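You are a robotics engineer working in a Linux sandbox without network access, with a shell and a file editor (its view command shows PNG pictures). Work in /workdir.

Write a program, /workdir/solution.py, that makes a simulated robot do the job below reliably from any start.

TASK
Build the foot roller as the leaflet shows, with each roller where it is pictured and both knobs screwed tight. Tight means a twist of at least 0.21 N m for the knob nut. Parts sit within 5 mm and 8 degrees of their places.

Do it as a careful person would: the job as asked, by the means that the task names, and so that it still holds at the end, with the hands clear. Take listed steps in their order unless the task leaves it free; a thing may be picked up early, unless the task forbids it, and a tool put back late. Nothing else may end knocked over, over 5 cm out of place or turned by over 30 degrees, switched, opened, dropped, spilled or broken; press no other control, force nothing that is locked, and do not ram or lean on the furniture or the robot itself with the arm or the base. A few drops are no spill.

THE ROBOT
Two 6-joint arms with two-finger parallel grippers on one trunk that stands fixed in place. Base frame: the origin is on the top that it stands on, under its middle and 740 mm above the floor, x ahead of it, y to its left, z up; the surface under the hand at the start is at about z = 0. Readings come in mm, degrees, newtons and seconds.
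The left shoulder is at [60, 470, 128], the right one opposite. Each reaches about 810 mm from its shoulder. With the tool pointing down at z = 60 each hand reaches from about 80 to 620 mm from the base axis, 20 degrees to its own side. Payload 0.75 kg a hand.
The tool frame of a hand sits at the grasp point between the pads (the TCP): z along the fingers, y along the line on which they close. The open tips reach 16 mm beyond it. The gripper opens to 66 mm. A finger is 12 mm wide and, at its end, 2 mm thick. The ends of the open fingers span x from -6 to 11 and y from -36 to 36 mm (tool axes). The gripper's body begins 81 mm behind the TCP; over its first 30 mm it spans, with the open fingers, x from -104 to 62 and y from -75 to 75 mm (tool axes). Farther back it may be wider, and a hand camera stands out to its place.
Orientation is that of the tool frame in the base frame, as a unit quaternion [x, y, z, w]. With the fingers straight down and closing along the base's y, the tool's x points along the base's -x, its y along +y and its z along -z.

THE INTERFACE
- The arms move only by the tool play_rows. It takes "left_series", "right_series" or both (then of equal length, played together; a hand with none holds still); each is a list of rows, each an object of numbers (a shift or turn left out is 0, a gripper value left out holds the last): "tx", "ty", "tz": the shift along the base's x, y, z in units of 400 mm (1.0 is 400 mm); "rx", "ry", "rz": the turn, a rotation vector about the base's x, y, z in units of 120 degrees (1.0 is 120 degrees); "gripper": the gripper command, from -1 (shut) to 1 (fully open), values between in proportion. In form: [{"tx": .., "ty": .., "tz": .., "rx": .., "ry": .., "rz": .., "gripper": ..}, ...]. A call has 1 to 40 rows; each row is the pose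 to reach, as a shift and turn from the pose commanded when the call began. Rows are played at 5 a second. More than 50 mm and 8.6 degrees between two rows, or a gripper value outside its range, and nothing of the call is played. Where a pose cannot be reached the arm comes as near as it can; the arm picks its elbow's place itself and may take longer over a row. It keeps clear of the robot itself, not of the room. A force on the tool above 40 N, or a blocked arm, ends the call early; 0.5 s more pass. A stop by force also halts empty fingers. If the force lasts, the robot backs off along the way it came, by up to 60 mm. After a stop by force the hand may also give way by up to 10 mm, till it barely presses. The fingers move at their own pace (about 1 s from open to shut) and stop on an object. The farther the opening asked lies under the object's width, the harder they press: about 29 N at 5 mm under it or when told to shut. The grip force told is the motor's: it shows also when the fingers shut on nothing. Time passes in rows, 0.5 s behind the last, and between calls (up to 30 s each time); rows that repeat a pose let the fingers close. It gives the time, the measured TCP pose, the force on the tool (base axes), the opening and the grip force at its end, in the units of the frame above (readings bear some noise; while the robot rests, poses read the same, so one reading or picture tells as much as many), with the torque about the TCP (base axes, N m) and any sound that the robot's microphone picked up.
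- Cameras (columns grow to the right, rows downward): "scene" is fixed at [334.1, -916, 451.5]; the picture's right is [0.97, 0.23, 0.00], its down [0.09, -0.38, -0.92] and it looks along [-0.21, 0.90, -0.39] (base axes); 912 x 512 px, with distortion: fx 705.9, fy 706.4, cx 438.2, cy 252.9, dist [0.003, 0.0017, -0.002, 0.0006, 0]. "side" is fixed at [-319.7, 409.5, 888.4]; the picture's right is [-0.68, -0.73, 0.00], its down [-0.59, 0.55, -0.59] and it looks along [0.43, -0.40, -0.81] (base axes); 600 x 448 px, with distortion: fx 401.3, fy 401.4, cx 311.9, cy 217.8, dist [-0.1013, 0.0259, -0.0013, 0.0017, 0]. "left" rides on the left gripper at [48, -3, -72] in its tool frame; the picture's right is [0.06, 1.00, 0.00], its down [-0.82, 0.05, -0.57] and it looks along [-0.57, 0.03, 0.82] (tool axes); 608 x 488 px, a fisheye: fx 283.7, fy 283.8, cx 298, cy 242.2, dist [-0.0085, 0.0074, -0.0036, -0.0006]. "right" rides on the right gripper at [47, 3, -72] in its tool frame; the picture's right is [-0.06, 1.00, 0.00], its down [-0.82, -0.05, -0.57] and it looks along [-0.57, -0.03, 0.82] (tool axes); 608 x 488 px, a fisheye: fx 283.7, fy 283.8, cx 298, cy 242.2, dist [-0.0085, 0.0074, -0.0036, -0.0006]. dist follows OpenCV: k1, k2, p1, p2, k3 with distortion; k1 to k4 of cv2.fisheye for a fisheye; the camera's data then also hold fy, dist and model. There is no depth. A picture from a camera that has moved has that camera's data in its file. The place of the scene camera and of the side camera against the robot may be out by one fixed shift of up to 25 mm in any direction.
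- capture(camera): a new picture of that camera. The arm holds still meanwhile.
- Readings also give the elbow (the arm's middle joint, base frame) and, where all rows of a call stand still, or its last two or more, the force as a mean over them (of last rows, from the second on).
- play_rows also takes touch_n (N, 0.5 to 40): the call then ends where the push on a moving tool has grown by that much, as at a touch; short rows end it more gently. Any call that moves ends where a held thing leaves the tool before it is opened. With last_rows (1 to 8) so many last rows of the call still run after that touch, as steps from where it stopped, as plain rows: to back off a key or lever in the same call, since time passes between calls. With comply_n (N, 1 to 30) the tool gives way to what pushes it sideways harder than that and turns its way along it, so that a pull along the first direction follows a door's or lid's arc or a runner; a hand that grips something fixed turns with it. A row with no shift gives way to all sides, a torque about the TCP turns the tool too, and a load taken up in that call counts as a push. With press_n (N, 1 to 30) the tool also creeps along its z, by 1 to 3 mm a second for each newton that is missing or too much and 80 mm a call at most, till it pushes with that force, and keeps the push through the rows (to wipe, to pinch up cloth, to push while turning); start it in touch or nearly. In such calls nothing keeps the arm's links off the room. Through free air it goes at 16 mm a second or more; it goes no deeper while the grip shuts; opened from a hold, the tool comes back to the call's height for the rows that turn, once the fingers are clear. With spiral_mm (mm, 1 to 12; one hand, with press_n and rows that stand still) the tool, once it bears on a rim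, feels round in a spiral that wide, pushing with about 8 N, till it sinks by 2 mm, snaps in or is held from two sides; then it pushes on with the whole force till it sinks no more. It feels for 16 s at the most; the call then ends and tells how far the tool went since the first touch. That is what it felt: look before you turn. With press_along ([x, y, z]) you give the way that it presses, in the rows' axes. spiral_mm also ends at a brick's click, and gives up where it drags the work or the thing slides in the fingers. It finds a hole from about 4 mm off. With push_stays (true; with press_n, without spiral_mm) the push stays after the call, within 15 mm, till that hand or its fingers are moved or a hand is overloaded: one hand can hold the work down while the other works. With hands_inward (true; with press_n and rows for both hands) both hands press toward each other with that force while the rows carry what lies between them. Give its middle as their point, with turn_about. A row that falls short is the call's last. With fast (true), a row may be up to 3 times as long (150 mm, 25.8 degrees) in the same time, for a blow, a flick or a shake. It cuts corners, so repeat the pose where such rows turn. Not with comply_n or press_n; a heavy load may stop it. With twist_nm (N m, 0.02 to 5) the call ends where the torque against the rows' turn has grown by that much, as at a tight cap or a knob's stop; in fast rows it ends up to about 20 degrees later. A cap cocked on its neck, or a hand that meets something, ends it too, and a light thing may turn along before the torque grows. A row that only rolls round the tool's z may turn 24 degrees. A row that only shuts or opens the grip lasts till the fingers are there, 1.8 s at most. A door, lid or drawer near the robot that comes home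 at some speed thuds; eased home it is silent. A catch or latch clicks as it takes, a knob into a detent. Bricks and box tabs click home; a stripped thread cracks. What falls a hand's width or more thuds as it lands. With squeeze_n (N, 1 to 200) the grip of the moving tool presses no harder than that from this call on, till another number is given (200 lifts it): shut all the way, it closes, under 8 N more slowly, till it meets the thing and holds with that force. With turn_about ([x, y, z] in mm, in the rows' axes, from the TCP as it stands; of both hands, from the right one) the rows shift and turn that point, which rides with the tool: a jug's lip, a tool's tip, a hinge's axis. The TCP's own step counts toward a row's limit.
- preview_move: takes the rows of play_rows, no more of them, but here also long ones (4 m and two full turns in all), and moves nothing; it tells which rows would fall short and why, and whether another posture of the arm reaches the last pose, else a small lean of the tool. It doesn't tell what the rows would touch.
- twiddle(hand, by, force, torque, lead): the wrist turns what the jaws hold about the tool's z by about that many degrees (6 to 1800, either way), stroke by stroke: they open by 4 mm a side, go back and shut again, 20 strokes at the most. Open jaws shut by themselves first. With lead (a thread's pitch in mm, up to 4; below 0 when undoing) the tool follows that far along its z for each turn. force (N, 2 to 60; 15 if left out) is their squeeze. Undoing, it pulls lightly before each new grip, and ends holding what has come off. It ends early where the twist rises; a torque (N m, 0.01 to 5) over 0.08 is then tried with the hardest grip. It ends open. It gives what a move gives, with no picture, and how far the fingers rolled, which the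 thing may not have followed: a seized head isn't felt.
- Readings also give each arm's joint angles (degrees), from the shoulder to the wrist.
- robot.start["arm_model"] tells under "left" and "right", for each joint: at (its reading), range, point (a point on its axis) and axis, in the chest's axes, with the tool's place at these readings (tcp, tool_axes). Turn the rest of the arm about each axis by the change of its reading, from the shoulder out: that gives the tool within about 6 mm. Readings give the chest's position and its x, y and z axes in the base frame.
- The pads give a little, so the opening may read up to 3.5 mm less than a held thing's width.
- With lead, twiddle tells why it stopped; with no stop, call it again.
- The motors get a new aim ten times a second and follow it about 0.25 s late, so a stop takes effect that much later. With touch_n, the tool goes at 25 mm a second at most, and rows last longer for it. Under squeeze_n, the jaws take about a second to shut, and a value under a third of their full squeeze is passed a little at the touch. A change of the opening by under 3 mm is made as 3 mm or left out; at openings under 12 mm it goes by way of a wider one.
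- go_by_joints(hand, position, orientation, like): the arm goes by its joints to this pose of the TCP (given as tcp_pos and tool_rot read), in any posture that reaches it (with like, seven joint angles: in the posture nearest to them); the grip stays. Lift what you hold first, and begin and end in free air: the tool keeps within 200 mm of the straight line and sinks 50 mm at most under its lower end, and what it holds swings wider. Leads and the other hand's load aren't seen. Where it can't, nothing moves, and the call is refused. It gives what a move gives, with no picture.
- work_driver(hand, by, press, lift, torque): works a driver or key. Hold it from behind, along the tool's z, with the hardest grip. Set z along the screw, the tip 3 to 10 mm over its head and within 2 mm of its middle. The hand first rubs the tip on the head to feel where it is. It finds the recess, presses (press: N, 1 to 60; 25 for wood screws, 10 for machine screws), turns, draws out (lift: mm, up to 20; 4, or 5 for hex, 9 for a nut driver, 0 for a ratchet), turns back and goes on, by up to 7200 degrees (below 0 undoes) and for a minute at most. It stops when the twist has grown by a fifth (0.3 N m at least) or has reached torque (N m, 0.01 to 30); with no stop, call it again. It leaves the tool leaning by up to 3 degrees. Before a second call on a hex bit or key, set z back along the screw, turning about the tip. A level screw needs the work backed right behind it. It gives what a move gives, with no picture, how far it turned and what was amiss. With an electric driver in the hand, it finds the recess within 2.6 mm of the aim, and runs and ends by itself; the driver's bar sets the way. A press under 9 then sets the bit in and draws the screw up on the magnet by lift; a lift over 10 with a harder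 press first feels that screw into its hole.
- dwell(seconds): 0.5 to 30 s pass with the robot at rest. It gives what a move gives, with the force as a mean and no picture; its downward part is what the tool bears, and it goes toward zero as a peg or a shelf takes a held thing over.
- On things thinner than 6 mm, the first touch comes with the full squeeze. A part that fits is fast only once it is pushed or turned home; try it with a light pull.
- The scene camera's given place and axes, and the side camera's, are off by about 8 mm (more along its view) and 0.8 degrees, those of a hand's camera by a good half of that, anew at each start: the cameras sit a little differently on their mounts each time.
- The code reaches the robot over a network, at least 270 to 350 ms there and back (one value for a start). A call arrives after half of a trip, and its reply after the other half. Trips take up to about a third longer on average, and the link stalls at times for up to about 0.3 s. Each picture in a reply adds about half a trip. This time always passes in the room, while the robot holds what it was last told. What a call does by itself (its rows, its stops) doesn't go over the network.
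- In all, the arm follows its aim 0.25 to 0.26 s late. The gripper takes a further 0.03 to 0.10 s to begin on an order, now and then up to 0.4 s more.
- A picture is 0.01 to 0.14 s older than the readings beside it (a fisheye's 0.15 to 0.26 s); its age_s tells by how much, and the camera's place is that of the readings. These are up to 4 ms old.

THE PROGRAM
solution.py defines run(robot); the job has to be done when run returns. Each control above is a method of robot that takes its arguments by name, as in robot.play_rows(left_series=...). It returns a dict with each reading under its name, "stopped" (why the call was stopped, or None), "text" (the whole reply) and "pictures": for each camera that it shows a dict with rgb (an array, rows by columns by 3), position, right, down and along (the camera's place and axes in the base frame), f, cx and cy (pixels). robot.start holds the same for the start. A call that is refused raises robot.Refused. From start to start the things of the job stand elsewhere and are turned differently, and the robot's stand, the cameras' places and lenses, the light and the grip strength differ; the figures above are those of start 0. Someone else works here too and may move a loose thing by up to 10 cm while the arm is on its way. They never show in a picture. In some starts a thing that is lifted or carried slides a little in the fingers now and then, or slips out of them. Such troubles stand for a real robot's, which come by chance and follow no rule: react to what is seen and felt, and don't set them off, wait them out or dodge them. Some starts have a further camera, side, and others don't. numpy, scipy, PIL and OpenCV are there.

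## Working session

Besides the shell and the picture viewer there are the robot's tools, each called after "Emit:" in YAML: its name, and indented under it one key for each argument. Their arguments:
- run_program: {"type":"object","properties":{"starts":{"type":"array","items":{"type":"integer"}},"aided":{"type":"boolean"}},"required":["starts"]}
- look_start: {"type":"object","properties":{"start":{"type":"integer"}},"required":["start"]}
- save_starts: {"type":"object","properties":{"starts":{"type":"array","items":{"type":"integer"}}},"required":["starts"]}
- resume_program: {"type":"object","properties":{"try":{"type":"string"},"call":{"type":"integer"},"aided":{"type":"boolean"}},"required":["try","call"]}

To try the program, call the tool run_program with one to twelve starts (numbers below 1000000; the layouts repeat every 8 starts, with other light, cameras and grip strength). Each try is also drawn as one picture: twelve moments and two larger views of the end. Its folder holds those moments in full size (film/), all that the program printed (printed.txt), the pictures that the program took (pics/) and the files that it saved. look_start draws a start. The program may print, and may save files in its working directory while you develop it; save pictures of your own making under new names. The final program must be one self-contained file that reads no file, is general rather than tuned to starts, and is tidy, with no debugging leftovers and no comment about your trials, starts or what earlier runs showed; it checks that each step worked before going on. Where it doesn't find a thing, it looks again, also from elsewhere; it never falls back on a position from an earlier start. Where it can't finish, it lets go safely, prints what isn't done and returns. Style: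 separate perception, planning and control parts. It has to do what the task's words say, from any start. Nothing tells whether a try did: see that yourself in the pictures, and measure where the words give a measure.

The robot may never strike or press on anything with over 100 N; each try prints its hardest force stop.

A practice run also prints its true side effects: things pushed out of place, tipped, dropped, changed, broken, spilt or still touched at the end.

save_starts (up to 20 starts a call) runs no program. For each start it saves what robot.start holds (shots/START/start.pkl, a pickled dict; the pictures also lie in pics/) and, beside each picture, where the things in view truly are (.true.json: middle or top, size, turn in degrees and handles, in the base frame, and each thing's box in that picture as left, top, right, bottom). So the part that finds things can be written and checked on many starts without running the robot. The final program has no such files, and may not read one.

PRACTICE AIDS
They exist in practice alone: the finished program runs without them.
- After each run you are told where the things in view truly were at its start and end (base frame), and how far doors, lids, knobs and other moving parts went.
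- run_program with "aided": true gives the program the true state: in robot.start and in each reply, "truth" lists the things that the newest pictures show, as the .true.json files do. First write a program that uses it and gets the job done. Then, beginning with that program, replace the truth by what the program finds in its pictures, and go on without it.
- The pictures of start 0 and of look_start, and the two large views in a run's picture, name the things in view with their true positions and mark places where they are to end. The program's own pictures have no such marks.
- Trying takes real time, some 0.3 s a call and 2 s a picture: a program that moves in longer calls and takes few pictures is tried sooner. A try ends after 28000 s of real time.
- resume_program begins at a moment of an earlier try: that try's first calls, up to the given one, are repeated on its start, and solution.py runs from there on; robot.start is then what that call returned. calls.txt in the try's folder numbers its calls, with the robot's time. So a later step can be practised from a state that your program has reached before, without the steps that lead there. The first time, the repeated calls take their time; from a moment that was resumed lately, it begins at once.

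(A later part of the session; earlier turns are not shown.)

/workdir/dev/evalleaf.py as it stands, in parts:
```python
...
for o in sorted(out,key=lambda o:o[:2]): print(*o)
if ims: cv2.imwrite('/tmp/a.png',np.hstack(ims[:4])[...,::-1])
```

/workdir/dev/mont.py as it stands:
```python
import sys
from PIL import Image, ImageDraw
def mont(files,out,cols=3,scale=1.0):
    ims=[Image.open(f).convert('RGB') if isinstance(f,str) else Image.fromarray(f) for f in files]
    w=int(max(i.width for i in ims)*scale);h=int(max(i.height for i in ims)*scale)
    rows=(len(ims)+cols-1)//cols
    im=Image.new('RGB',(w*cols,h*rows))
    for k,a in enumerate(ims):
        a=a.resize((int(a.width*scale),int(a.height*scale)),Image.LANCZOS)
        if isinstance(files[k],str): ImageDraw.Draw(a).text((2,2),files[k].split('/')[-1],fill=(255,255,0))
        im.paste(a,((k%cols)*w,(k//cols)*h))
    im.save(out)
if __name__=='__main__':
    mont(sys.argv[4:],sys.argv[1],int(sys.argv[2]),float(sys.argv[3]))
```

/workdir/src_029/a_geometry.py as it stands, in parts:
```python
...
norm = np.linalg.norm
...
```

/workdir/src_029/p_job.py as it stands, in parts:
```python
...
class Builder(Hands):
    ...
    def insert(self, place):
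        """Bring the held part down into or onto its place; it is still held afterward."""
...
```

Emit:
run_program:
  starts: [144,145,146,147,148,149,150,151,152,153,154,155]
  aided: false

```text
start 144: the program ran to its end; ended at 1596 s after 766 calls; force stops 0; side effects: none; picture: runs/029_start144/film.png
truly, at the start (base frame, mm): roller frame middle [173.0, -23.0, 82.0], turned -96.0 degrees; axle middle [246.0, 236.0, 73.0], turned -93.0 degrees; axle middle [243.0, 190.0, 73.0], turned -93.0 degrees; axle middle [241.0, 144.0, 73.0], turned -93.0 degrees; ribbed roller middle [10.0, 141.0, 14.0], turned -88.0 degrees; knobbed roller middle [-3.0, -111.0, 14.0], turned -110.0 degrees; knobbed roller middle [82.0, -229.0, 14.0], turned -119.0 degrees; ribbed roller middle [102.0, 240.0, 14.0], turned -54.0 degrees; ribbed roller middle [170.0, 184.0, 14.0], turned -79.0 degrees; knobbed roller middle [92.0, -164.0, 14.0], turned -81.0 degrees; knobbed roller middle [166.0, -262.0, 14.0], turned -77.0 degrees; ribbed roller middle [164.0, 285.0, 14.0], turned -89.0 degrees; long roller middle [43.0, 339.0, 27.0], turned -101.0 degrees; long roller middle [114.0, -348.0, 27.0], turned -71.0 degrees; top cheek middle [232.0, -293.0, 10.0], turned -92.0 degrees; knob nut middle [85.0, 124.0, 13.0], turned -99.0 degrees
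truly, at the end (base frame, mm): roller frame middle [174.0, -23.0, 82.0], turned -97.0 degrees; axle middle [190.0, 28.0, 73.0], turned -111.0 degrees; axle middle [183.0, -24.0, 73.0], turned -97.0 degrees; axle middle [177.0, -76.0, 73.0], turned -97.0 degrees; ribbed roller middle [177.0, -76.0, 115.0], turned -66.0 degrees; knobbed roller middle [190.0, 28.0, 61.0], turned -151.0 degrees; knobbed roller middle [178.0, -76.0, 34.0], turned -109.0 degrees; ribbed roller middle [190.0, 28.0, 88.0], turned -76.0 degrees; ribbed roller middle [178.0, -76.0, 61.0], turned -79.0 degrees; knobbed roller middle [190.0, 27.0, 115.0], turned -93.0 degrees; knobbed roller middle [177.0, -76.0, 88.0], turned -38.0 degrees; ribbed roller middle [190.0, 28.0, 34.0], turned -110.0 degrees; long roller middle [184.0, -23.0, 101.0], turned 43.0 degrees; long roller middle [184.0, -24.0, 47.0], turned 133.0 degrees; top cheek middle [174.0, -23.0, 141.0], turned -97.0 degrees; knob nut middle [180.0, 74.0, 164.0], turned -110.0 degrees
The foot roller is built and both knobs are tight.

start 145: the program ran to its end; ended at 1644 s after 837 calls; force stops 0; side effects: none; picture: runs/029_start145/film.png
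truly, at the start (base frame, mm): roller frame middle [189.0, 16.0, 82.0], turned -87.0 degrees; axle middle [238.0, 339.0, 73.0], turned -98.0 degrees; axle middle [232.0, 294.0, 73.0], turned -98.0 degrees; axle middle [226.0, 248.0, 73.0], turned -98.0 degrees; ribbed roller middle [78.0, 128.0, 14.0], turned -73.0 degrees; knobbed roller middle [-2.0, -149.0, 14.0], turned -118.0 degrees; knobbed roller middle [35.0, -233.0, 14.0], turned -58.0 degrees; ribbed roller middle [-8.0, 230.0, 14.0], turned -88.0 degrees; ribbed roller middle [262.0, 82.0, 14.0], turned -77.0 degrees; knobbed roller middle [94.0, -118.0, 14.0], turned -103.0 degrees; knobbed roller middle [145.0, -241.0, 14.0], turned -78.0 degrees; ribbed roller middle [75.0, 195.0, 14.0], turned -129.0 degrees; long roller middle [140.0, 319.0, 27.0], turned -57.0 degrees; long roller middle [169.0, -348.0, 27.0], turned -63.0 degrees; top cheek middle [273.0, -295.0, 10.0], turned -109.0 degrees; knob nut middle [113.0, -35.0, 13.0], turned -118.0 degrees
truly, at the end (base frame, mm): roller frame middle [188.0, 17.0, 82.0], turned -87.0 degrees; axle middle [197.0, 18.0, 73.0], turned -130.0 degrees; axle middle [194.0, 70.0, 73.0], turned -102.0 degrees; axle middle [199.0, -34.0, 73.0], turned -84.0 degrees; ribbed roller middle [199.0, -35.0, 61.0], turned -86.0 degrees; knobbed roller middle [199.0, -35.0, 88.0], turned -130.0 degrees; knobbed roller middle [193.0, 70.0, 61.0], turned -74.0 degrees; ribbed roller middle [194.0, 70.0, 88.0], turned -69.0 degrees; ribbed roller middle [199.0, -35.0, 115.0], turned -28.0 degrees; knobbed roller middle [199.0, -34.0, 34.0], turned -99.0 degrees; knobbed roller middle [194.0, 69.0, 115.0], turned -74.0 degrees; ribbed roller middle [194.0, 69.0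, 34.0], turned -138.0 degrees; long roller middle [197.0, 17.0, 47.0], turned -72.0 degrees; long roller middle [196.0, 17.0, 101.0], turned -31.0 degrees; top cheek middle [188.0, 17.0, 141.0], turned -87.0 degrees; knob nut middle [186.0, -80.0, 163.0], turned -167.0 degrees
The foot roller is built and both knobs are tight.

start 146: the program ran to its end; ended at 1540 s after 757 calls; force stops 0; side effects: none; picture: runs/029_start146/film.png
truly, at the start (base frame, mm): roller frame middle [165.0, -18.0, 82.0], turned 97.0 degrees; axle middle [71.0, -320.0, 73.0], turned 92.0 degrees; axle middle [70.0, -274.0, 73.0], turned 92.0 degrees; axle middle [69.0, -228.0, 73.0], turned 92.0 degrees; ribbed roller middle [256.0, -167.0, 14.0], turned 70.0 degrees; knobbed roller middle [289.0, 87.0, 14.0], turned 93.0 degrees; knobbed roller middle [223.0, 136.0, 14.0], turned 97.0 degrees; ribbed roller middle [270.0, -236.0, 14.0], turned 69.0 degrees; ribbed roller middle [3.0, -165.0, 14.0], turned 82.0 degrees; knobbed roller middle [145.0, 189.0, 14.0], turned 95.0 degrees; knobbed roller middle [171.0, 262.0, 14.0], turned 99.0 degrees; ribbed roller middle [181.0, -266.0, 14.0], turned 110.0 degrees; long roller middle [150.0, -343.0, 27.0], turned 81.0 degrees; long roller middle [176.0, 360.0, 27.0], turned 108.0 degrees; top cheek middle [52.0, 199.0, 10.0], turned 102.0 degrees; knob nut middle [243.0, -98.0, 13.0], turned 113.0 degrees
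truly, at the end (base frame, mm): roller frame middle [167.0, -21.0, 82.0], turned 95.0 degrees; axle middle [154.0, 30.0, 73.0], turned 95.0 degrees; axle middle [158.0, -21.0, 73.0], turned 81.0 degrees; axle middle [163.0, -73.0, 73.0], turned 6.0 degrees; ribbed roller middle [154.0, 31.0, 115.0], turned 90.0 degrees; knobbed roller middle [154.0, 30.0, 34.0], turned 64.0 degrees; knobbed roller middle [154.0, 31.0, 88.0], turned 71.0 degrees; ribbed roller middle [154.0, 31.0, 61.0], turned 106.0 degrees; ribbed roller middle [163.0, -73.0, 34.0], turned 74.0 degrees; knobbed roller middle [164.0, -74.0, 115.0], turned 86.0 degrees; knobbed roller middle [164.0, -73.0, 61.0], turned 88.0 degrees; ribbed roller middle [164.0, -73.0, 88.0], turned 146.0 degrees; long roller middle [158.0, -21.0, 47.0], turned 145.0 degrees; long roller middle [159.0, -21.0, 101.0], turned 82.0 degrees; top cheek middle [167.0, -21.0, 141.0], turned 95.0 degrees; knob nut middle [164.0, 76.0, 163.0], turned 50.0 degrees
The foot roller is built and both knobs are tight.

start 147: the program ran to its end; ended at 1620 s after 809 calls; force stops 0; side effects: none; picture: runs/029_start147/film.png
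truly, at the start (base frame, mm): roller frame middle [158.0, 7.0, 82.0], turned -111.0 degrees; axle middle [365.0, 258.0, 73.0], turned -120.0 degrees; axle middle [342.0, 218.0, 73.0], turned -120.0 degrees; axle middle [319.0, 178.0, 73.0], turned -120.0 degrees; ribbed roller middle [58.0, 176.0, 14.0], turned -101.0 degrees; knobbed roller middle [26.0, -177.0, 14.0], turned -77.0 degrees; knobbed roller middle [104.0, -277.0, 14.0], turned -89.0 degrees; ribbed roller middle [84.0, 286.0, 14.0], turned -92.0 degrees; ribbed roller middle [232.0, 171.0, 14.0], turned -84.0 degrees; knobbed roller middle [93.0, -185.0, 14.0], turned -115.0 degrees; knobbed roller middle [166.0, -213.0, 14.0], turned -90.0 degrees; ribbed roller middle [146.0, 269.0, 14.0], turned -122.0 degrees; long roller middle [221.0, 367.0, 27.0], turned -57.0 degrees; long roller middle [71.0, -347.0, 27.0], turned -86.0 degrees; top cheek middle [263.0, -290.0, 10.0], turned -97.0 degrees; knob nut middle [52.0, 96.0, 13.0], turned -72.0 degrees
truly, at the end (base frame, mm): roller frame middle [158.0, 11.0, 82.0], turned -110.0 degrees; axle middle [148.0, -41.0, 73.0], turned -140.0 degrees; axle middle [166.0, 8.0, 73.0], turned -138.0 degrees; axle middle [184.0, 56.0, 73.0], turned -144.0 degrees; ribbed roller middle [148.0, -41.0, 61.0], turned -106.0 degrees; knobbed roller middle [148.0, -42.0, 88.0], turned -97.0 degrees; knobbed roller middle [148.0, -41.0, 34.0], turned -79.0 degrees; ribbed roller middle [147.0, -42.0, 115.0], turned 143.0 degrees; ribbed roller middle [185.0, 56.0, 88.0], turned -106.0 degrees; knobbed roller middle [184.0, 56.0, 115.0], turned -118.0 degrees; knobbed roller middle [184.0, 57.0, 61.0], turned -64.0 degrees; ribbed roller middle [184.0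, 56.0, 34.0], turned 173.0 degrees; long roller middle [166.0, 8.0, 47.0], turned -124.0 degrees; long roller middle [165.0, 8.0, 101.0], turned 60.0 degrees; top cheek middle [157.0, 11.0, 141.0], turned -110.0 degrees; knob nut middle [186.0, 104.0, 164.0], turned -94.0 degrees
The foot roller is built and both knobs are tight.

start 148: the program ran to its end; ended at 1606 s after 786 calls; force stops 0; side effects: none; picture: runs/029_start148/film.png
truly, at the start (base frame, mm): roller frame middle [188.0, 21.0, 82.0], turned -86.0 degrees; axle middle [363.0, 259.0, 73.0], turned -126.0 degrees; axle middle [337.0, 222.0, 73.0], turned -126.0 degrees; axle middle [310.0, 184.0, 73.0], turned -126.0 degrees; ribbed roller middle [26.0, 184.0, 14.0], turned -68.0 degrees; knobbed roller middle [87.0, -109.0, 14.0], turned -105.0 degrees; knobbed roller middle [63.0, -186.0, 14.0], turned -123.0 degrees; ribbed roller middle [30.0, 258.0, 14.0], turned -78.0 degrees; ribbed roller middle [295.0, 55.0, 14.0], turned -59.0 degrees; knobbed roller middle [151.0, -177.0, 14.0], turned -102.0 degrees; knobbed roller middle [157.0, -253.0, 14.0], turned -69.0 degrees; ribbed roller middle [214.0, 207.0, 14.0], turned -103.0 degrees; long roller middle [157.0, 360.0, 27.0], turned -119.0 degrees; long roller middle [149.0, -368.0, 27.0], turned -104.0 degrees; top cheek middle [231.0, -260.0, 10.0], turned -94.0 degrees; knob nut middle [73.0, 116.0, 13.0], turned -59.0 degrees
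truly, at the end (base frame, mm): roller frame middle [188.0, 21.0, 82.0], turned -87.0 degrees; axle middle [199.0, -30.0, 73.0], turned -130.0 degrees; axle middle [196.0, 22.0, 73.0], turned -128.0 degrees; axle middle [194.0, 74.0, 73.0], turned -133.0 degrees; ribbed roller middle [199.0, -31.0, 61.0], turned -77.0 degrees; knobbed roller middle [194.0, 73.0, 61.0], turned -86.0 degrees; knobbed roller middle [194.0, 73.0, 115.0], turned -132.0 degrees; ribbed roller middle [200.0, -30.0, 115.0], turned -70.0 degrees; ribbed roller middle [194.0, 73.0, 88.0], turned -86.0 degrees; knobbed roller middle [199.0, -30.0, 34.0], turned -87.0 degrees; knobbed roller middle [199.0, -31.0, 88.0], turned -35.0 degrees; ribbed roller middle [194.0, 74.0, 34.0], turned -147.0 degrees; long roller middle [196.0, 22.0, 47.0], turned 3.0 degrees; long roller middle [196.0, 21.0, 101.0], turned 155.0 degrees; top cheek middle [188.0, 21.0, 141.0], turned -87.0 degrees; knob nut middle [176.0, 118.0, 164.0], turned -99.0 degrees
right axle: the knob nut is not where it was
The foot roller is built and both knobs are tight.

start 149: the program ran to its end; ended at 1596 s after 784 calls; force stops 0; side effects: none; picture: runs/029_start149/film.png
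truly, at the start (base frame, mm): roller frame middle [170.0, -9.0, 82.0], turned 100.0 degrees; axle middle [-20.0, -223.0, 73.0], turned 78.0 degrees; axle middle [-11.0, -178.0, 73.0], turned 78.0 degrees; axle middle [-1.0, -133.0, 73.0], turned 78.0 degrees; ribbed roller middle [252.0, -128.0, 14.0], turned 68.0 degrees; knobbed roller middle [235.0, 187.0, 14.0], turned 76.0 degrees; knobbed roller middle [331.0, 193.0, 14.0], turned 122.0 degrees; ribbed roller middle [204.0, -226.0, 14.0], turned 104.0 degrees; ribbed roller middle [69.0, -107.0, 14.0], turned 71.0 degrees; knobbed roller middle [152.0, 159.0, 14.0], turned 90.0 degrees; knobbed roller middle [139.0, 232.0, 14.0], turned 114.0 degrees; ribbed roller middle [81.0, -271.0, 14.0], turned 94.0 degrees; long roller middle [261.0, -329.0, 27.0], turned 60.0 degrees; long roller middle [236.0, 313.0, 27.0], turned 62.0 degrees; top cheek middle [-2.0, 230.0, 10.0], turned 75.0 degrees; knob nut middle [282.0, -63.0, 13.0], turned 129.0 degrees
truly, at the end (base frame, mm): roller frame middle [170.0, -11.0, 82.0], turned 100.0 degrees; axle middle [152.0, 38.0, 73.0], turned 54.0 degrees; axle middle [161.0, -13.0, 73.0], turned 52.0 degrees; axle middle [170.0, -64.0, 73.0], turned -36.0 degrees; ribbed roller middle [152.0, 39.0, 115.0], turned 60.0 degrees; knobbed roller middle [152.0, 39.0, 88.0], turned 53.0 degrees; knobbed roller middle [170.0, -65.0, 115.0], turned 85.0 degrees; ribbed roller middle [152.0, 39.0, 61.0], turned 127.0 degrees; ribbed roller middle [170.0, -64.0, 88.0], turned 111.0 degrees; knobbed roller middle [152.0, 38.0, 34.0], turned 69.0 degrees; knobbed roller middle [170.0, -64.0, 61.0], turned 123.0 degrees; ribbed roller middle [170.0, -65.0, 34.0], turned 85.0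 degrees; long roller middle [161.0, -14.0, 47.0], turned 145.0 degrees; long roller middle [160.0, -13.0, 101.0], turned 25.0 degrees; top cheek middle [169.0, -11.0, 141.0], turned 100.0 degrees; knob nut middle [192.0, -106.0, 164.0], turned 160.0 degrees
The foot roller is built and both knobs are tight.

start 150: the program ran to its end; ended at 1540 s after 738 calls; force stops 0; side effects: none; picture: runs/029_start150/film.png
truly, at the start (base frame, mm): roller frame middle [183.0, 72.0, 82.0], turned -91.0 degrees; axle middle [267.0, 389.0, 73.0], turned -91.0 degrees; axle middle [266.0, 343.0, 73.0], turned -91.0 degrees; axle middle [266.0, 297.0, 73.0], turned -91.0 degrees; ribbed roller middle [-22.0, 168.0, 14.0], turned -113.0 degrees; knobbed roller middle [100.0, 23.0, 14.0], turned -58.0 degrees; knobbed roller middle [91.0, -107.0, 14.0], turned -122.0 degrees; ribbed roller middle [76.0, 345.0, 14.0], turned -110.0 degrees; ribbed roller middle [163.0, 231.0, 14.0], turned -107.0 degrees; knobbed roller middle [175.0, -93.0, 14.0], turned -83.0 degrees; knobbed roller middle [166.0, -174.0, 14.0], turned -103.0 degrees; ribbed roller middle [185.0, 296.0, 14.0], turned -68.0 degrees; long roller middle [234.0, 458.0, 27.0], turned -113.0 degrees; long roller middle [58.0, -243.0, 27.0], turned -70.0 degrees; top cheek middle [262.0, -185.0, 10.0], turned -86.0 degrees; knob nut middle [58.0, 155.0, 13.0], turned -108.0 degrees
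truly, at the end (base frame, mm): roller frame middle [180.0, 72.0, 82.0], turned -92.0 degrees; axle middle [189.0, 72.0, 73.0], turned -136.0 degrees; axle middle [191.0, 124.0, 73.0], turned -125.0 degrees; axle middle [187.0, 20.0, 73.0], turned -91.0 degrees; ribbed roller middle [191.0, 124.0, 88.0], turned -99.0 degrees; knobbed roller middle [187.0, 20.0, 34.0], turned 30.0 degrees; knobbed roller middle [191.0, 125.0, 61.0], turned -102.0 degrees; ribbed roller middle [187.0, 20.0, 115.0], turned 8.0 degrees; ribbed roller middle [191.0, 124.0, 34.0], turned 174.0 degrees; knobbed roller middle [187.0, 20.0, 88.0], turned -73.0 degrees; knobbed roller middle [191.0, 124.0, 115.0], turned -120.0 degrees; ribbed roller middle [187.0, 20.0, 61.0], turned -84.0 degrees; long roller middle [189.0, 72.0, 47.0], turned 167.0 degrees; long roller middle [189.0, 72.0, 101.0], turned -87.0 degrees; top cheek middle [180.0, 73.0, 141.0], turned -92.0 degrees; knob nut middle [178.0, 170.0, 164.0], turned -102.0 degrees
The foot roller is built and both knobs are tight.

start 151: the program ran to its end; ended at 1531 s after 749 calls; force stops 0; side effects: none; picture: runs/029_start151/film.png
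truly, at the start (base frame, mm): roller frame middle [194.0, 5.0, 82.0], turned -92.0 degrees; axle middle [286.0, 194.0, 73.0], turned -89.0 degrees; axle middle [287.0, 148.0, 73.0], turned -89.0 degrees; axle middle [288.0, 102.0, 73.0], turned -89.0 degrees; ribbed roller middle [34.0, 199.0, 14.0], turned -93.0 degrees; knobbed roller middle [49.0, -114.0, 14.0], turned -53.0 degrees; knobbed roller middle [51.0, -253.0, 14.0], turned -112.0 degrees; ribbed roller middle [64.0, 278.0, 14.0], turned -74.0 degrees; ribbed roller middle [112.0, 155.0, 14.0], turned -79.0 degrees; knobbed roller middle [289.0, -62.0, 14.0], turned -72.0 degrees; knobbed roller middle [158.0, -214.0, 14.0], turned -70.0 degrees; ribbed roller middle [177.0, 229.0, 14.0], turned -107.0 degrees; long roller middle [250.0, 354.0, 27.0], turned -93.0 degrees; long roller middle [70.0, -322.0, 27.0], turned -64.0 degrees; top cheek middle [248.0, -280.0, 10.0], turned -94.0 degrees; knob nut middle [27.0, 92.0, 13.0], turned -84.0 degrees
truly, at the end (base frame, mm): roller frame middle [194.0, 5.0, 82.0], turned -92.0 degrees; axle middle [205.0, 56.0, 73.0], turned -108.0 degrees; axle middle [203.0, 5.0, 73.0], turned -91.0 degrees; axle middle [201.0, -47.0, 73.0], turned -90.0 degrees; ribbed roller middle [205.0, 56.0, 88.0], turned -94.0 degrees; knobbed roller middle [205.0, 56.0, 61.0], turned -40.0 degrees; knobbed roller middle [204.0, 56.0, 115.0], turned -162.0 degrees; ribbed roller middle [201.0, -47.0, 115.0], turned 180.0 degrees; ribbed roller middle [200.0, -48.0, 61.0], turned -76.0 degrees; knobbed roller middle [200.0, -47.0, 34.0], turned -70.0 degrees; knobbed roller middle [200.0, -48.0, 88.0], turned -62.0 degrees; ribbed roller middle [205.0, 56.0, 34.0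], turned -140.0 degrees; long roller middle [202.0, 4.0, 47.0], turned -138.0 degrees; long roller middle [202.0, 4.0, 101.0], turned 131.0 degrees; top cheek middle [194.0, 5.0, 141.0], turned -93.0 degrees; knob nut middle [192.0, 102.0, 164.0], turned -103.0 degrees
The foot roller is built and both knobs are tight.

start 152: the program ran to its end; ended at 1539 s after 751 calls; force stops 0; side effects: none; picture: runs/029_start152/film.png
truly, at the start (base frame, mm): roller frame middle [173.0, -23.0, 82.0], turned -96.0 degrees; axle middle [246.0, 236.0, 73.0], turned -93.0 degrees; axle middle [243.0, 190.0, 73.0], turned -93.0 degrees; axle middle [241.0, 144.0, 73.0], turned -93.0 degrees; ribbed roller middle [10.0, 141.0, 14.0], turned -88.0 degrees; knobbed roller middle [-3.0, -111.0, 14.0], turned -110.0 degrees; knobbed roller middle [82.0, -229.0, 14.0], turned -119.0 degrees; ribbed roller middle [102.0, 240.0, 14.0], turned -54.0 degrees; ribbed roller middle [170.0, 184.0, 14.0], turned -79.0 degrees; knobbed roller middle [92.0, -164.0, 14.0], turned -81.0 degrees; knobbed roller middle [166.0, -262.0, 14.0], turned -77.0 degrees; ribbed roller middle [164.0, 285.0, 14.0], turned -89.0 degrees; long roller middle [43.0, 339.0, 27.0], turned -101.0 degrees; long roller middle [114.0, -348.0, 27.0], turned -71.0 degrees; top cheek middle [232.0, -293.0, 10.0], turned -92.0 degrees; knob nut middle [85.0, 124.0, 13.0], turned -99.0 degrees
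truly, at the end (base frame, mm): roller frame middle [172.0, -20.0, 82.0], turned -97.0 degrees; axle middle [187.0, 30.0, 73.0], turned -112.0 degrees; axle middle [181.0, -21.0, 73.0], turned -92.0 degrees; axle middle [175.0, -73.0, 73.0], turned -95.0 degrees; ribbed roller middle [175.0, -73.0, 115.0], turned -65.0 degrees; knobbed roller middle [187.0, 30.0, 61.0], turned -143.0 degrees; knobbed roller middle [175.0, -73.0, 88.0], turned -127.0 degrees; ribbed roller middle [187.0, 30.0, 88.0], turned -75.0 degrees; ribbed roller middle [175.0, -73.0, 61.0], turned -81.0 degrees; knobbed roller middle [175.0, -73.0, 34.0], turned -79.0 degrees; knobbed roller middle [187.0, 30.0, 115.0], turned -54.0 degrees; ribbed roller middle [187.0, 30.0, 34.0], turned -112.0 degrees; long roller middle [181.0, -22.0, 101.0], turned 55.0 degrees; long roller middle [182.0, -22.0, 47.0], turned -35.0 degrees; top cheek middle [172.0, -21.0, 141.0], turned -97.0 degrees; knob nut middle [178.0, 77.0, 164.0], turned -94.0 degrees
right knob nut: the knob nut is not where it was
The foot roller is built and both knobs are tight.

start 153: the program ran to its end; ended at 1665 s after 814 calls; force stops 0; side effects: none; picture: runs/029_start153/film.png
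truly, at the start (base frame, mm): roller frame middle [189.0, 16.0, 82.0], turned -87.0 degrees; axle middle [237.0, 339.0, 73.0], turned -98.0 degrees; axle middle [231.0, 294.0, 73.0], turned -98.0 degrees; axle middle [225.0, 248.0, 73.0], turned -98.0 degrees; ribbed roller middle [78.0, 128.0, 14.0], turned -73.0 degrees; knobbed roller middle [-2.0, -149.0, 14.0], turned -118.0 degrees; knobbed roller middle [35.0, -233.0, 14.0], turned -58.0 degrees; ribbed roller middle [-8.0, 230.0, 14.0], turned -88.0 degrees; ribbed roller middle [262.0, 82.0, 14.0], turned -77.0 degrees; knobbed roller middle [94.0, -118.0, 14.0], turned -103.0 degrees; knobbed roller middle [145.0, -241.0, 14.0], turned -78.0 degrees; ribbed roller middle [75.0, 195.0, 14.0], turned -129.0 degrees; long roller middle [140.0, 319.0, 27.0], turned -57.0 degrees; long roller middle [169.0, -348.0, 27.0], turned -63.0 degrees; top cheek middle [273.0, -295.0, 10.0], turned -109.0 degrees; knob nut middle [113.0, -35.0, 13.0], turned -118.0 degrees
truly, at the end (base frame, mm): roller frame middle [190.0, 18.0, 82.0], turned -88.0 degrees; axle middle [199.0, 18.0, 73.0], turned -133.0 degrees; axle middle [197.0, 70.0, 73.0], turned -117.0 degrees; axle middle [200.0, -34.0, 73.0], turned -87.0 degrees; ribbed roller middle [200.0, -33.0, 61.0], turned -85.0 degrees; knobbed roller middle [196.0, 71.0, 115.0], turned -146.0 degrees; knobbed roller middle [200.0, -34.0, 88.0], turned -57.0 degrees; ribbed roller middle [197.0, 71.0, 88.0], turned -71.0 degrees; ribbed roller middle [200.0, -34.0, 115.0], turned -29.0 degrees; knobbed roller middle [197.0, 71.0, 61.0], turned -84.0 degrees; knobbed roller middle [200.0, -34.0, 34.0], turned -59.0 degrees; ribbed roller middle [196.0, 70.0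, 34.0], turned -138.0 degrees; long roller middle [199.0, 18.0, 47.0], turned -80.0 degrees; long roller middle [199.0, 18.0, 101.0], turned -46.0 degrees; top cheek middle [190.0, 18.0, 141.0], turned -88.0 degrees; knob nut middle [187.0, -79.0, 163.0], turned -110.0 degrees
right knob nut: the knob nut is not where it was
The foot roller is built and both knobs are tight.

start 154: the program ran to its end; ended at 1596 s after 782 calls; force stops 0; side effects: none; picture: runs/029_start154/film.png
truly, at the start (base frame, mm): roller frame middle [165.0, -18.0, 82.0], turned 97.0 degrees; axle middle [71.0, -320.0, 73.0], turned 92.0 degrees; axle middle [70.0, -274.0, 73.0], turned 92.0 degrees; axle middle [69.0, -228.0, 73.0], turned 92.0 degrees; ribbed roller middle [256.0, -167.0, 14.0], turned 70.0 degrees; knobbed roller middle [289.0, 87.0, 14.0], turned 93.0 degrees; knobbed roller middle [223.0, 136.0, 14.0], turned 97.0 degrees; ribbed roller middle [270.0, -236.0, 14.0], turned 69.0 degrees; ribbed roller middle [3.0, -165.0, 14.0], turned 82.0 degrees; knobbed roller middle [145.0, 189.0, 14.0], turned 95.0 degrees; knobbed roller middle [171.0, 262.0, 14.0], turned 99.0 degrees; ribbed roller middle [181.0, -266.0, 14.0], turned 110.0 degrees; long roller middle [150.0, -343.0, 27.0], turned 81.0 degrees; long roller middle [176.0, 360.0, 27.0], turned 108.0 degrees; top cheek middle [52.0, 199.0, 10.0], turned 102.0 degrees; knob nut middle [243.0, -98.0, 13.0], turned 113.0 degrees
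truly, at the end (base frame, mm): roller frame middle [167.0, -18.0, 82.0], turned 96.0 degrees; axle middle [153.0, 33.0, 73.0], turned 95.0 degrees; axle middle [158.0, -19.0, 73.0], turned 93.0 degrees; axle middle [164.0, -71.0, 73.0], turned -8.0 degrees; ribbed roller middle [153.0, 33.0, 115.0], turned 89.0 degrees; knobbed roller middle [163.0, -71.0, 61.0], turned 82.0 degrees; knobbed roller middle [153.0, 33.0, 88.0], turned 87.0 degrees; ribbed roller middle [152.0, 33.0, 61.0], turned 107.0 degrees; ribbed roller middle [163.0, -71.0, 34.0], turned 75.0 degrees; knobbed roller middle [153.0, 33.0, 34.0], turned 88.0 degrees; knobbed roller middle [164.0, -71.0, 115.0], turned 71.0 degrees; ribbed roller middle [164.0, -71.0, 88.0], turned 146.0 degrees; long roller middle [158.0, -19.0, 47.0], turned 144.0 degrees; long roller middle [159.0, -19.0, 101.0], turned 82.0 degrees; top cheek middle [167.0, -19.0, 141.0], turned 96.0 degrees; knob nut middle [163.0, 79.0, 163.0], turned 44.0 degrees
The foot roller is built and both knobs are tight.

start 155: the program ran to its end; ended at 1587 s after 762 calls; force stops 0; side effects: none; picture: runs/029_start155/film.png
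truly, at the start (base frame, mm): roller frame middle [158.0, 7.0, 82.0], turned -111.0 degrees; axle middle [365.0, 258.0, 73.0], turned -120.0 degrees; axle middle [342.0, 218.0, 73.0], turned -120.0 degrees; axle middle [319.0, 178.0, 73.0], turned -120.0 degrees; ribbed roller middle [58.0, 176.0, 14.0], turned -101.0 degrees; knobbed roller middle [26.0, -177.0, 14.0], turned -77.0 degrees; knobbed roller middle [104.0, -277.0, 14.0], turned -89.0 degrees; ribbed roller middle [84.0, 286.0, 14.0], turned -92.0 degrees; ribbed roller middle [232.0, 171.0, 14.0], turned -84.0 degrees; knobbed roller middle [93.0, -185.0, 14.0], turned -115.0 degrees; knobbed roller middle [166.0, -213.0, 14.0], turned -90.0 degrees; ribbed roller middle [146.0, 269.0, 14.0], turned -122.0 degrees; long roller middle [221.0, 367.0, 27.0], turned -57.0 degrees; long roller middle [71.0, -347.0, 27.0], turned -86.0 degrees; top cheek middle [263.0, -290.0, 10.0], turned -97.0 degrees; knob nut middle [52.0, 96.0, 13.0], turned -72.0 degrees
truly, at the end (base frame, mm): roller frame middle [158.0, 8.0, 82.0], turned -111.0 degrees; axle middle [147.0, -44.0, 73.0], turned -142.0 degrees; axle middle [166.0, 5.0, 73.0], turned -141.0 degrees; axle middle [185.0, 53.0, 73.0], turned -159.0 degrees; ribbed roller middle [185.0, 53.0, 88.0], turned -119.0 degrees; knobbed roller middle [147.0, -44.0, 34.0], turned -83.0 degrees; knobbed roller middle [186.0, 53.0, 115.0], turned -5.0 degrees; ribbed roller middle [147.0, -45.0, 115.0], turned 143.0 degrees; ribbed roller middle [148.0, -44.0, 61.0], turned -123.0 degrees; knobbed roller middle [185.0, 53.0, 61.0], turned -103.0 degrees; knobbed roller middle [147.0, -44.0, 88.0], turned -81.0 degrees; ribbed roller middle [185.0, 53.0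, 34.0], turned 173.0 degrees; long roller middle [166.0, 5.0, 47.0], turned -129.0 degrees; long roller middle [166.0, 4.0, 101.0], turned 166.0 degrees; top cheek middle [158.0, 8.0, 141.0], turned -112.0 degrees; knob nut middle [188.0, 100.0, 164.0], turned -34.0 degrees
The foot roller is built and both knobs are tight.
```

```bash
cd /workdir/runs; ls 029_start144 029_start144/film; head -c 600 029_start144/calls.txt; echo; for d in 029_*; do echo $d $(grep -ci "thud\|crack\|heard\|leant\|left the\|slip" $d/calls.txt) $(grep -c "not where\|slipped" $d/printed.txt); done; python3 -c "
from PIL import Image
print(Image.open('029_start144/film.png').size)"
```

```text
029_start144:
calls.txt
film
film.png
pics
printed.txt
solution.py

029_start144/film:
00_0s.png
01_51s.png
02_92s.png
03_163s.png
04_263s.png
05_373s.png
06_572s.png
07_749s.png
08_927s.png
09_1146s.png
10_1338s.png
11_1596s.png
1 1.6 s play_rows
2 4.3 s play_rows
3 6.1 s play_rows
4 8.1 s play_rows
5 11.6 s play_rows
6 12.1 s capture
7 16.7 s play_rows
8 17.1 s capture
9 26.1 s play_rows
10 27.3 s play_rows
11 27.7 s capture
12 30.9 s play_rows
13 31.3 s capture
14 34.8 s play_rows
15 35.1 s capture
16 39.4 s play_rows
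17 39.8 s capture
18 44.8 s play_rows
19 45.2 s capture
20 51.0 s play_rows
21 51.4 s capture
22 57.0 s play_rows
23 57.4 s capture
24 62.2 s play_rows
25 62.7 s capture
26 66.4 s play_rows
27 66.8 s capture
28 69.3 s play_rows
29 69.7 s capture
30 73.7 s play_rows
31 77.9 s play_rows
32 78.3 s capture
029_start144 0 0
029_start145 0 0
029_start146 0 0
029_start147 0 0
029_start148 0 1
029_start149 0 0
029_start150 0 0
029_start151 0 0
029_start152 0 1
029_start153 0 1
029_start154 0 0
029_start155 0 0
(1280, 1000)
```

View /workdir/runs/029_start153/film.png

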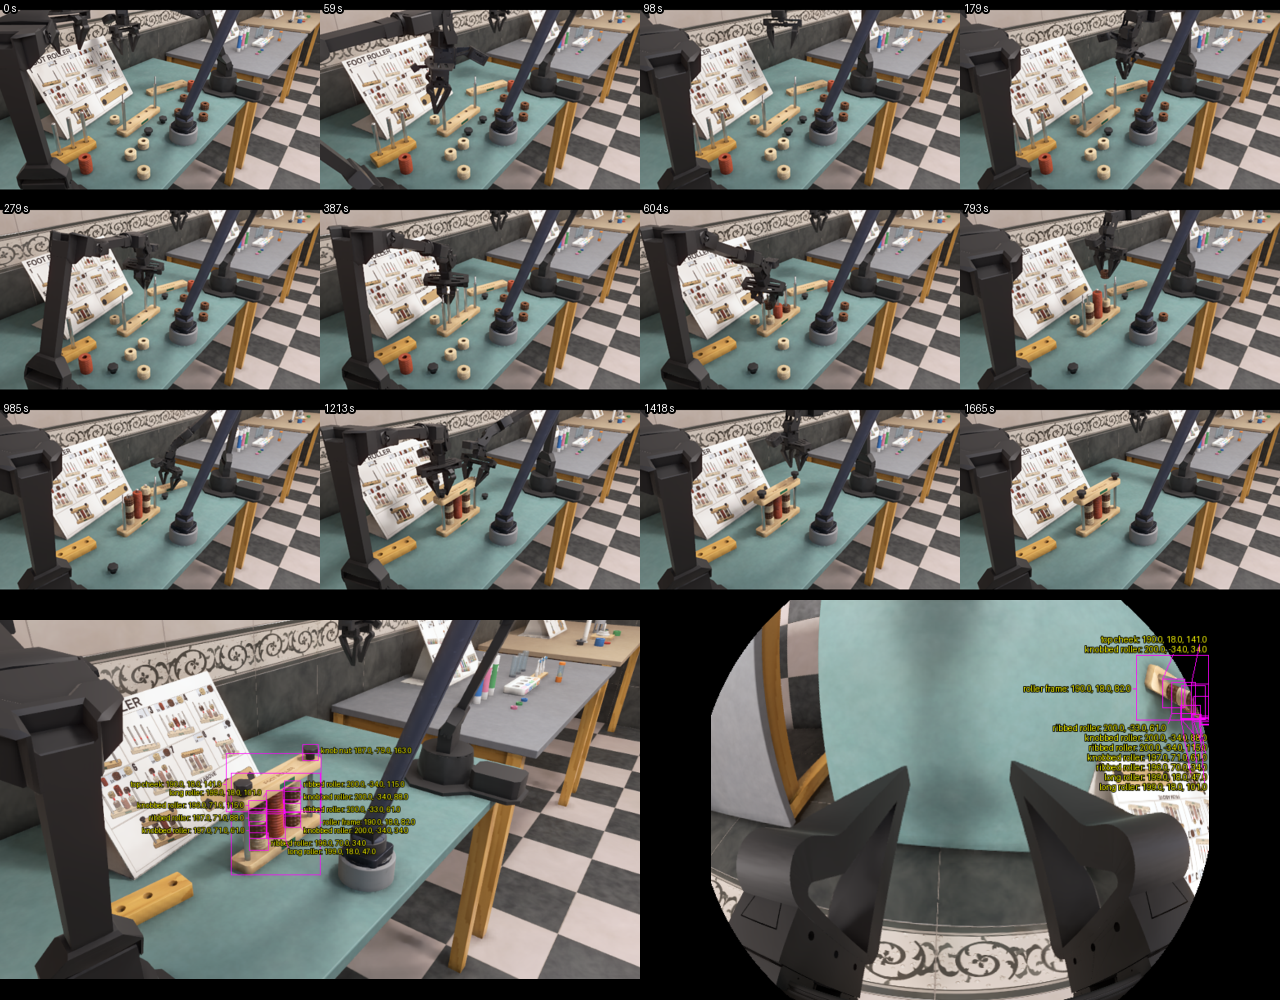

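```bash
cd /workdir/dev; cat > ends.py <<'E'
import sys,glob,numpy as np,cv2
from mont import mont
ims=[]
for d in sorted(glob.glob(f'/workdir/runs/{sys.argv[1]}_*')):
    im=cv2.imread(sorted(glob.glob(d+'/film/*.png'))[-1])[...,::-1]
    f=im.astype(float); red=(f[...,0]>1.9*f[...,1])&(f[...,0]>1.9*f[...,2])&(f[...,0]>70)
    n,l,st,c=cv2.connectedComponentsWithStats(cv2.morphologyEx(red.astype(np.uint8),cv2.MORPH_OPEN,np.ones((3,3))))
    k=1+np.argmax(st[1:,4]); x,y=c[k]; r=im.shape[1]*0.125; s=330/(2*r)
    o=cv2.warpAffine(np.ascontiguousarray(im),np.array([[s,0,165-s*x],[0,s,185-s*y]]),(330,330),flags=cv2.INTER_CUBIC)
    cv2.putText(o,d[-3:],(4,18),0,.6,(255,255,0),2); ims.append(o)
mont(ims,'/tmp/a.png',4)
E
python3 ends.py 029; cd ../runs; python3 - <<'E'
import sys; sys.path.insert(0,'/workdir/dev')
import glob; from mont import mont; from PIL import Image; import numpy as np
F=[]
for s,ks in ((148,(0,2,3)),(152,(0,9,10)),(153,(0,8,9))):
    fs=sorted(glob.glob(f'029_start{s}/film/*.png')); F+=[fs[k] for k in ks]
print(Image.open(F[0]).size); mont(F,'/tmp/b.png',3,560/Image.open(F[0]).size[0])
E
```

```text
(640, 400)
```

View /tmp/a.png

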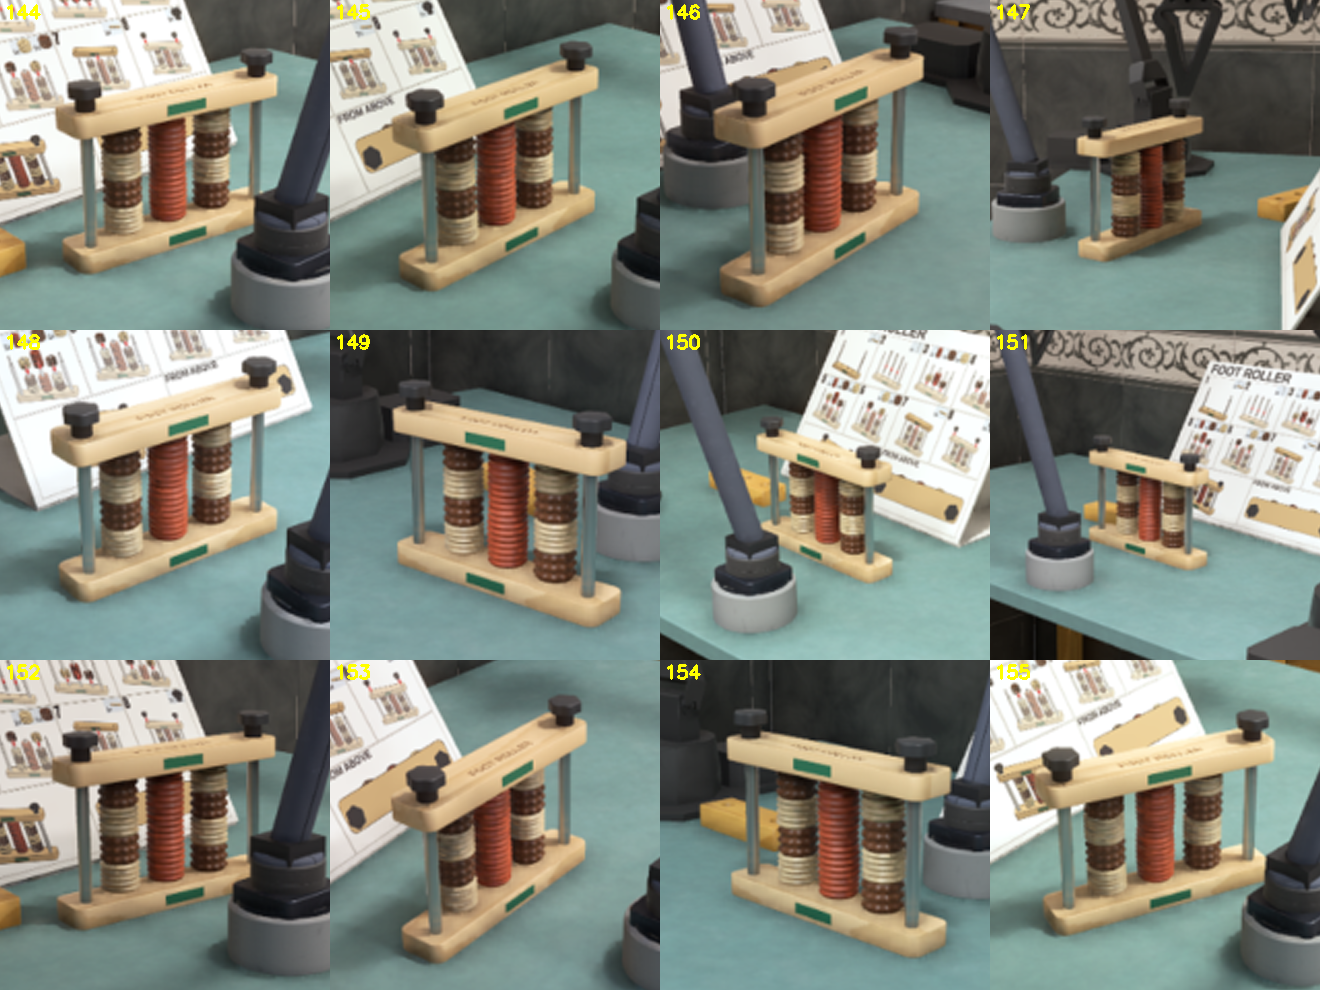

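View /tmp/b.png

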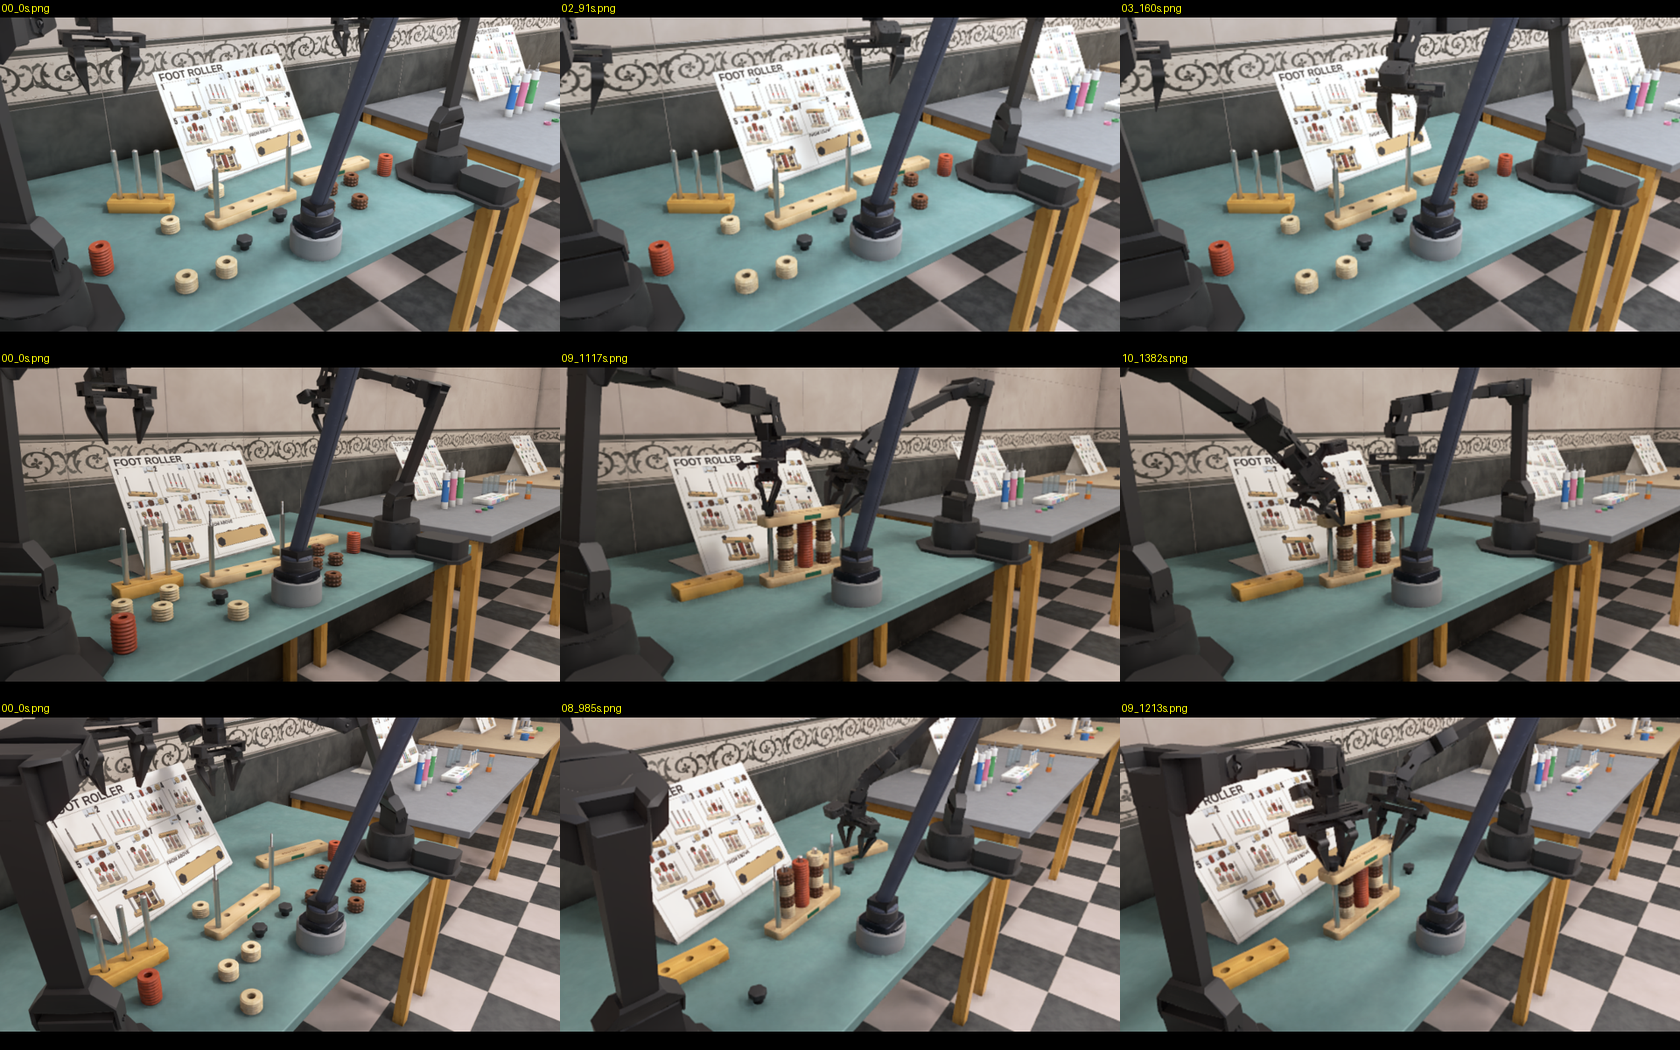

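```bash
cd /workdir/runs; python3 - <<'E'
import sys,glob,json,os,numpy as np
for s in (148,152,153):
    fs=sorted([f for f in glob.glob(f'029_start{s}/pics/*.png')],key=lambda f:int(os.path.basename(f).split('_')[0]))
    P=[json.load(open(f[:-4]+'.json')) for f in fs]
    pos=np.array([p['position'] for p in P]); sv=[i for i,f in enumerate(fs) if '/000_' not in f][:24]
    rep=[i for i in range(sv[-1]+1,len(fs)) if np.linalg.norm(pos[sv]-pos[i],axis=1).min()<22]
    first=next(i for i in rep if i+1 in rep and i+2 in rep)
    print(s,len(fs),rep); [print('  ',i,fs[i],pos[i].round()) for i in range(first-3,first+1)]
print(P[10])
E
```

```text
148 171 [30, 31, 32, 33, 34]
   27 029_start148/pics/075_right.png [ 186. -230.  382.]
   28 029_start148/pics/082_right.png [148. -47. 265.]
   29 029_start148/pics/084_right.png [147. -44. 120.]
   30 029_start148/pics/090_right.png [ 310. -167.  322.]
152 167 [148, 149, 150, 151, 152]
   145 029_start152/pics/624_left.png [132.  94. 266.]
   146 029_start152/pics/634_right.png [109. -89. 283.]
   147 029_start152/pics/636_right.png [106. -88. 138.]
   148 029_start152/pics/641_right.png [ 289. -221.  329.]
153 174 [47, 157, 158, 159, 160, 161]
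   154 029_start153/pics/689_left.png [139. 140. 271.]
   155 029_start153/pics/698_right.png [ 252. -255.  267.]
   156 029_start153/pics/700_right.png [ 249. -251.  119.]
   157 029_start153/pics/705_right.png [ 290. -225.  328.]
{'position': [183.5, 87.6, 332.6], 'right': [-0.7363, 0.6767, -0.002], 'down': [0.5554, 0.606, 0.5694], 'along': [0.3866, 0.4181, -0.8221], 'f': 283.7, 'cx': 298.0, 'cy': 242.2, 'fy': 283.8, 'dist': [-0.0085, 0.0074, -0.0036, -0.0006], 'model': 'fisheye', 'age_s': 0.181}
```

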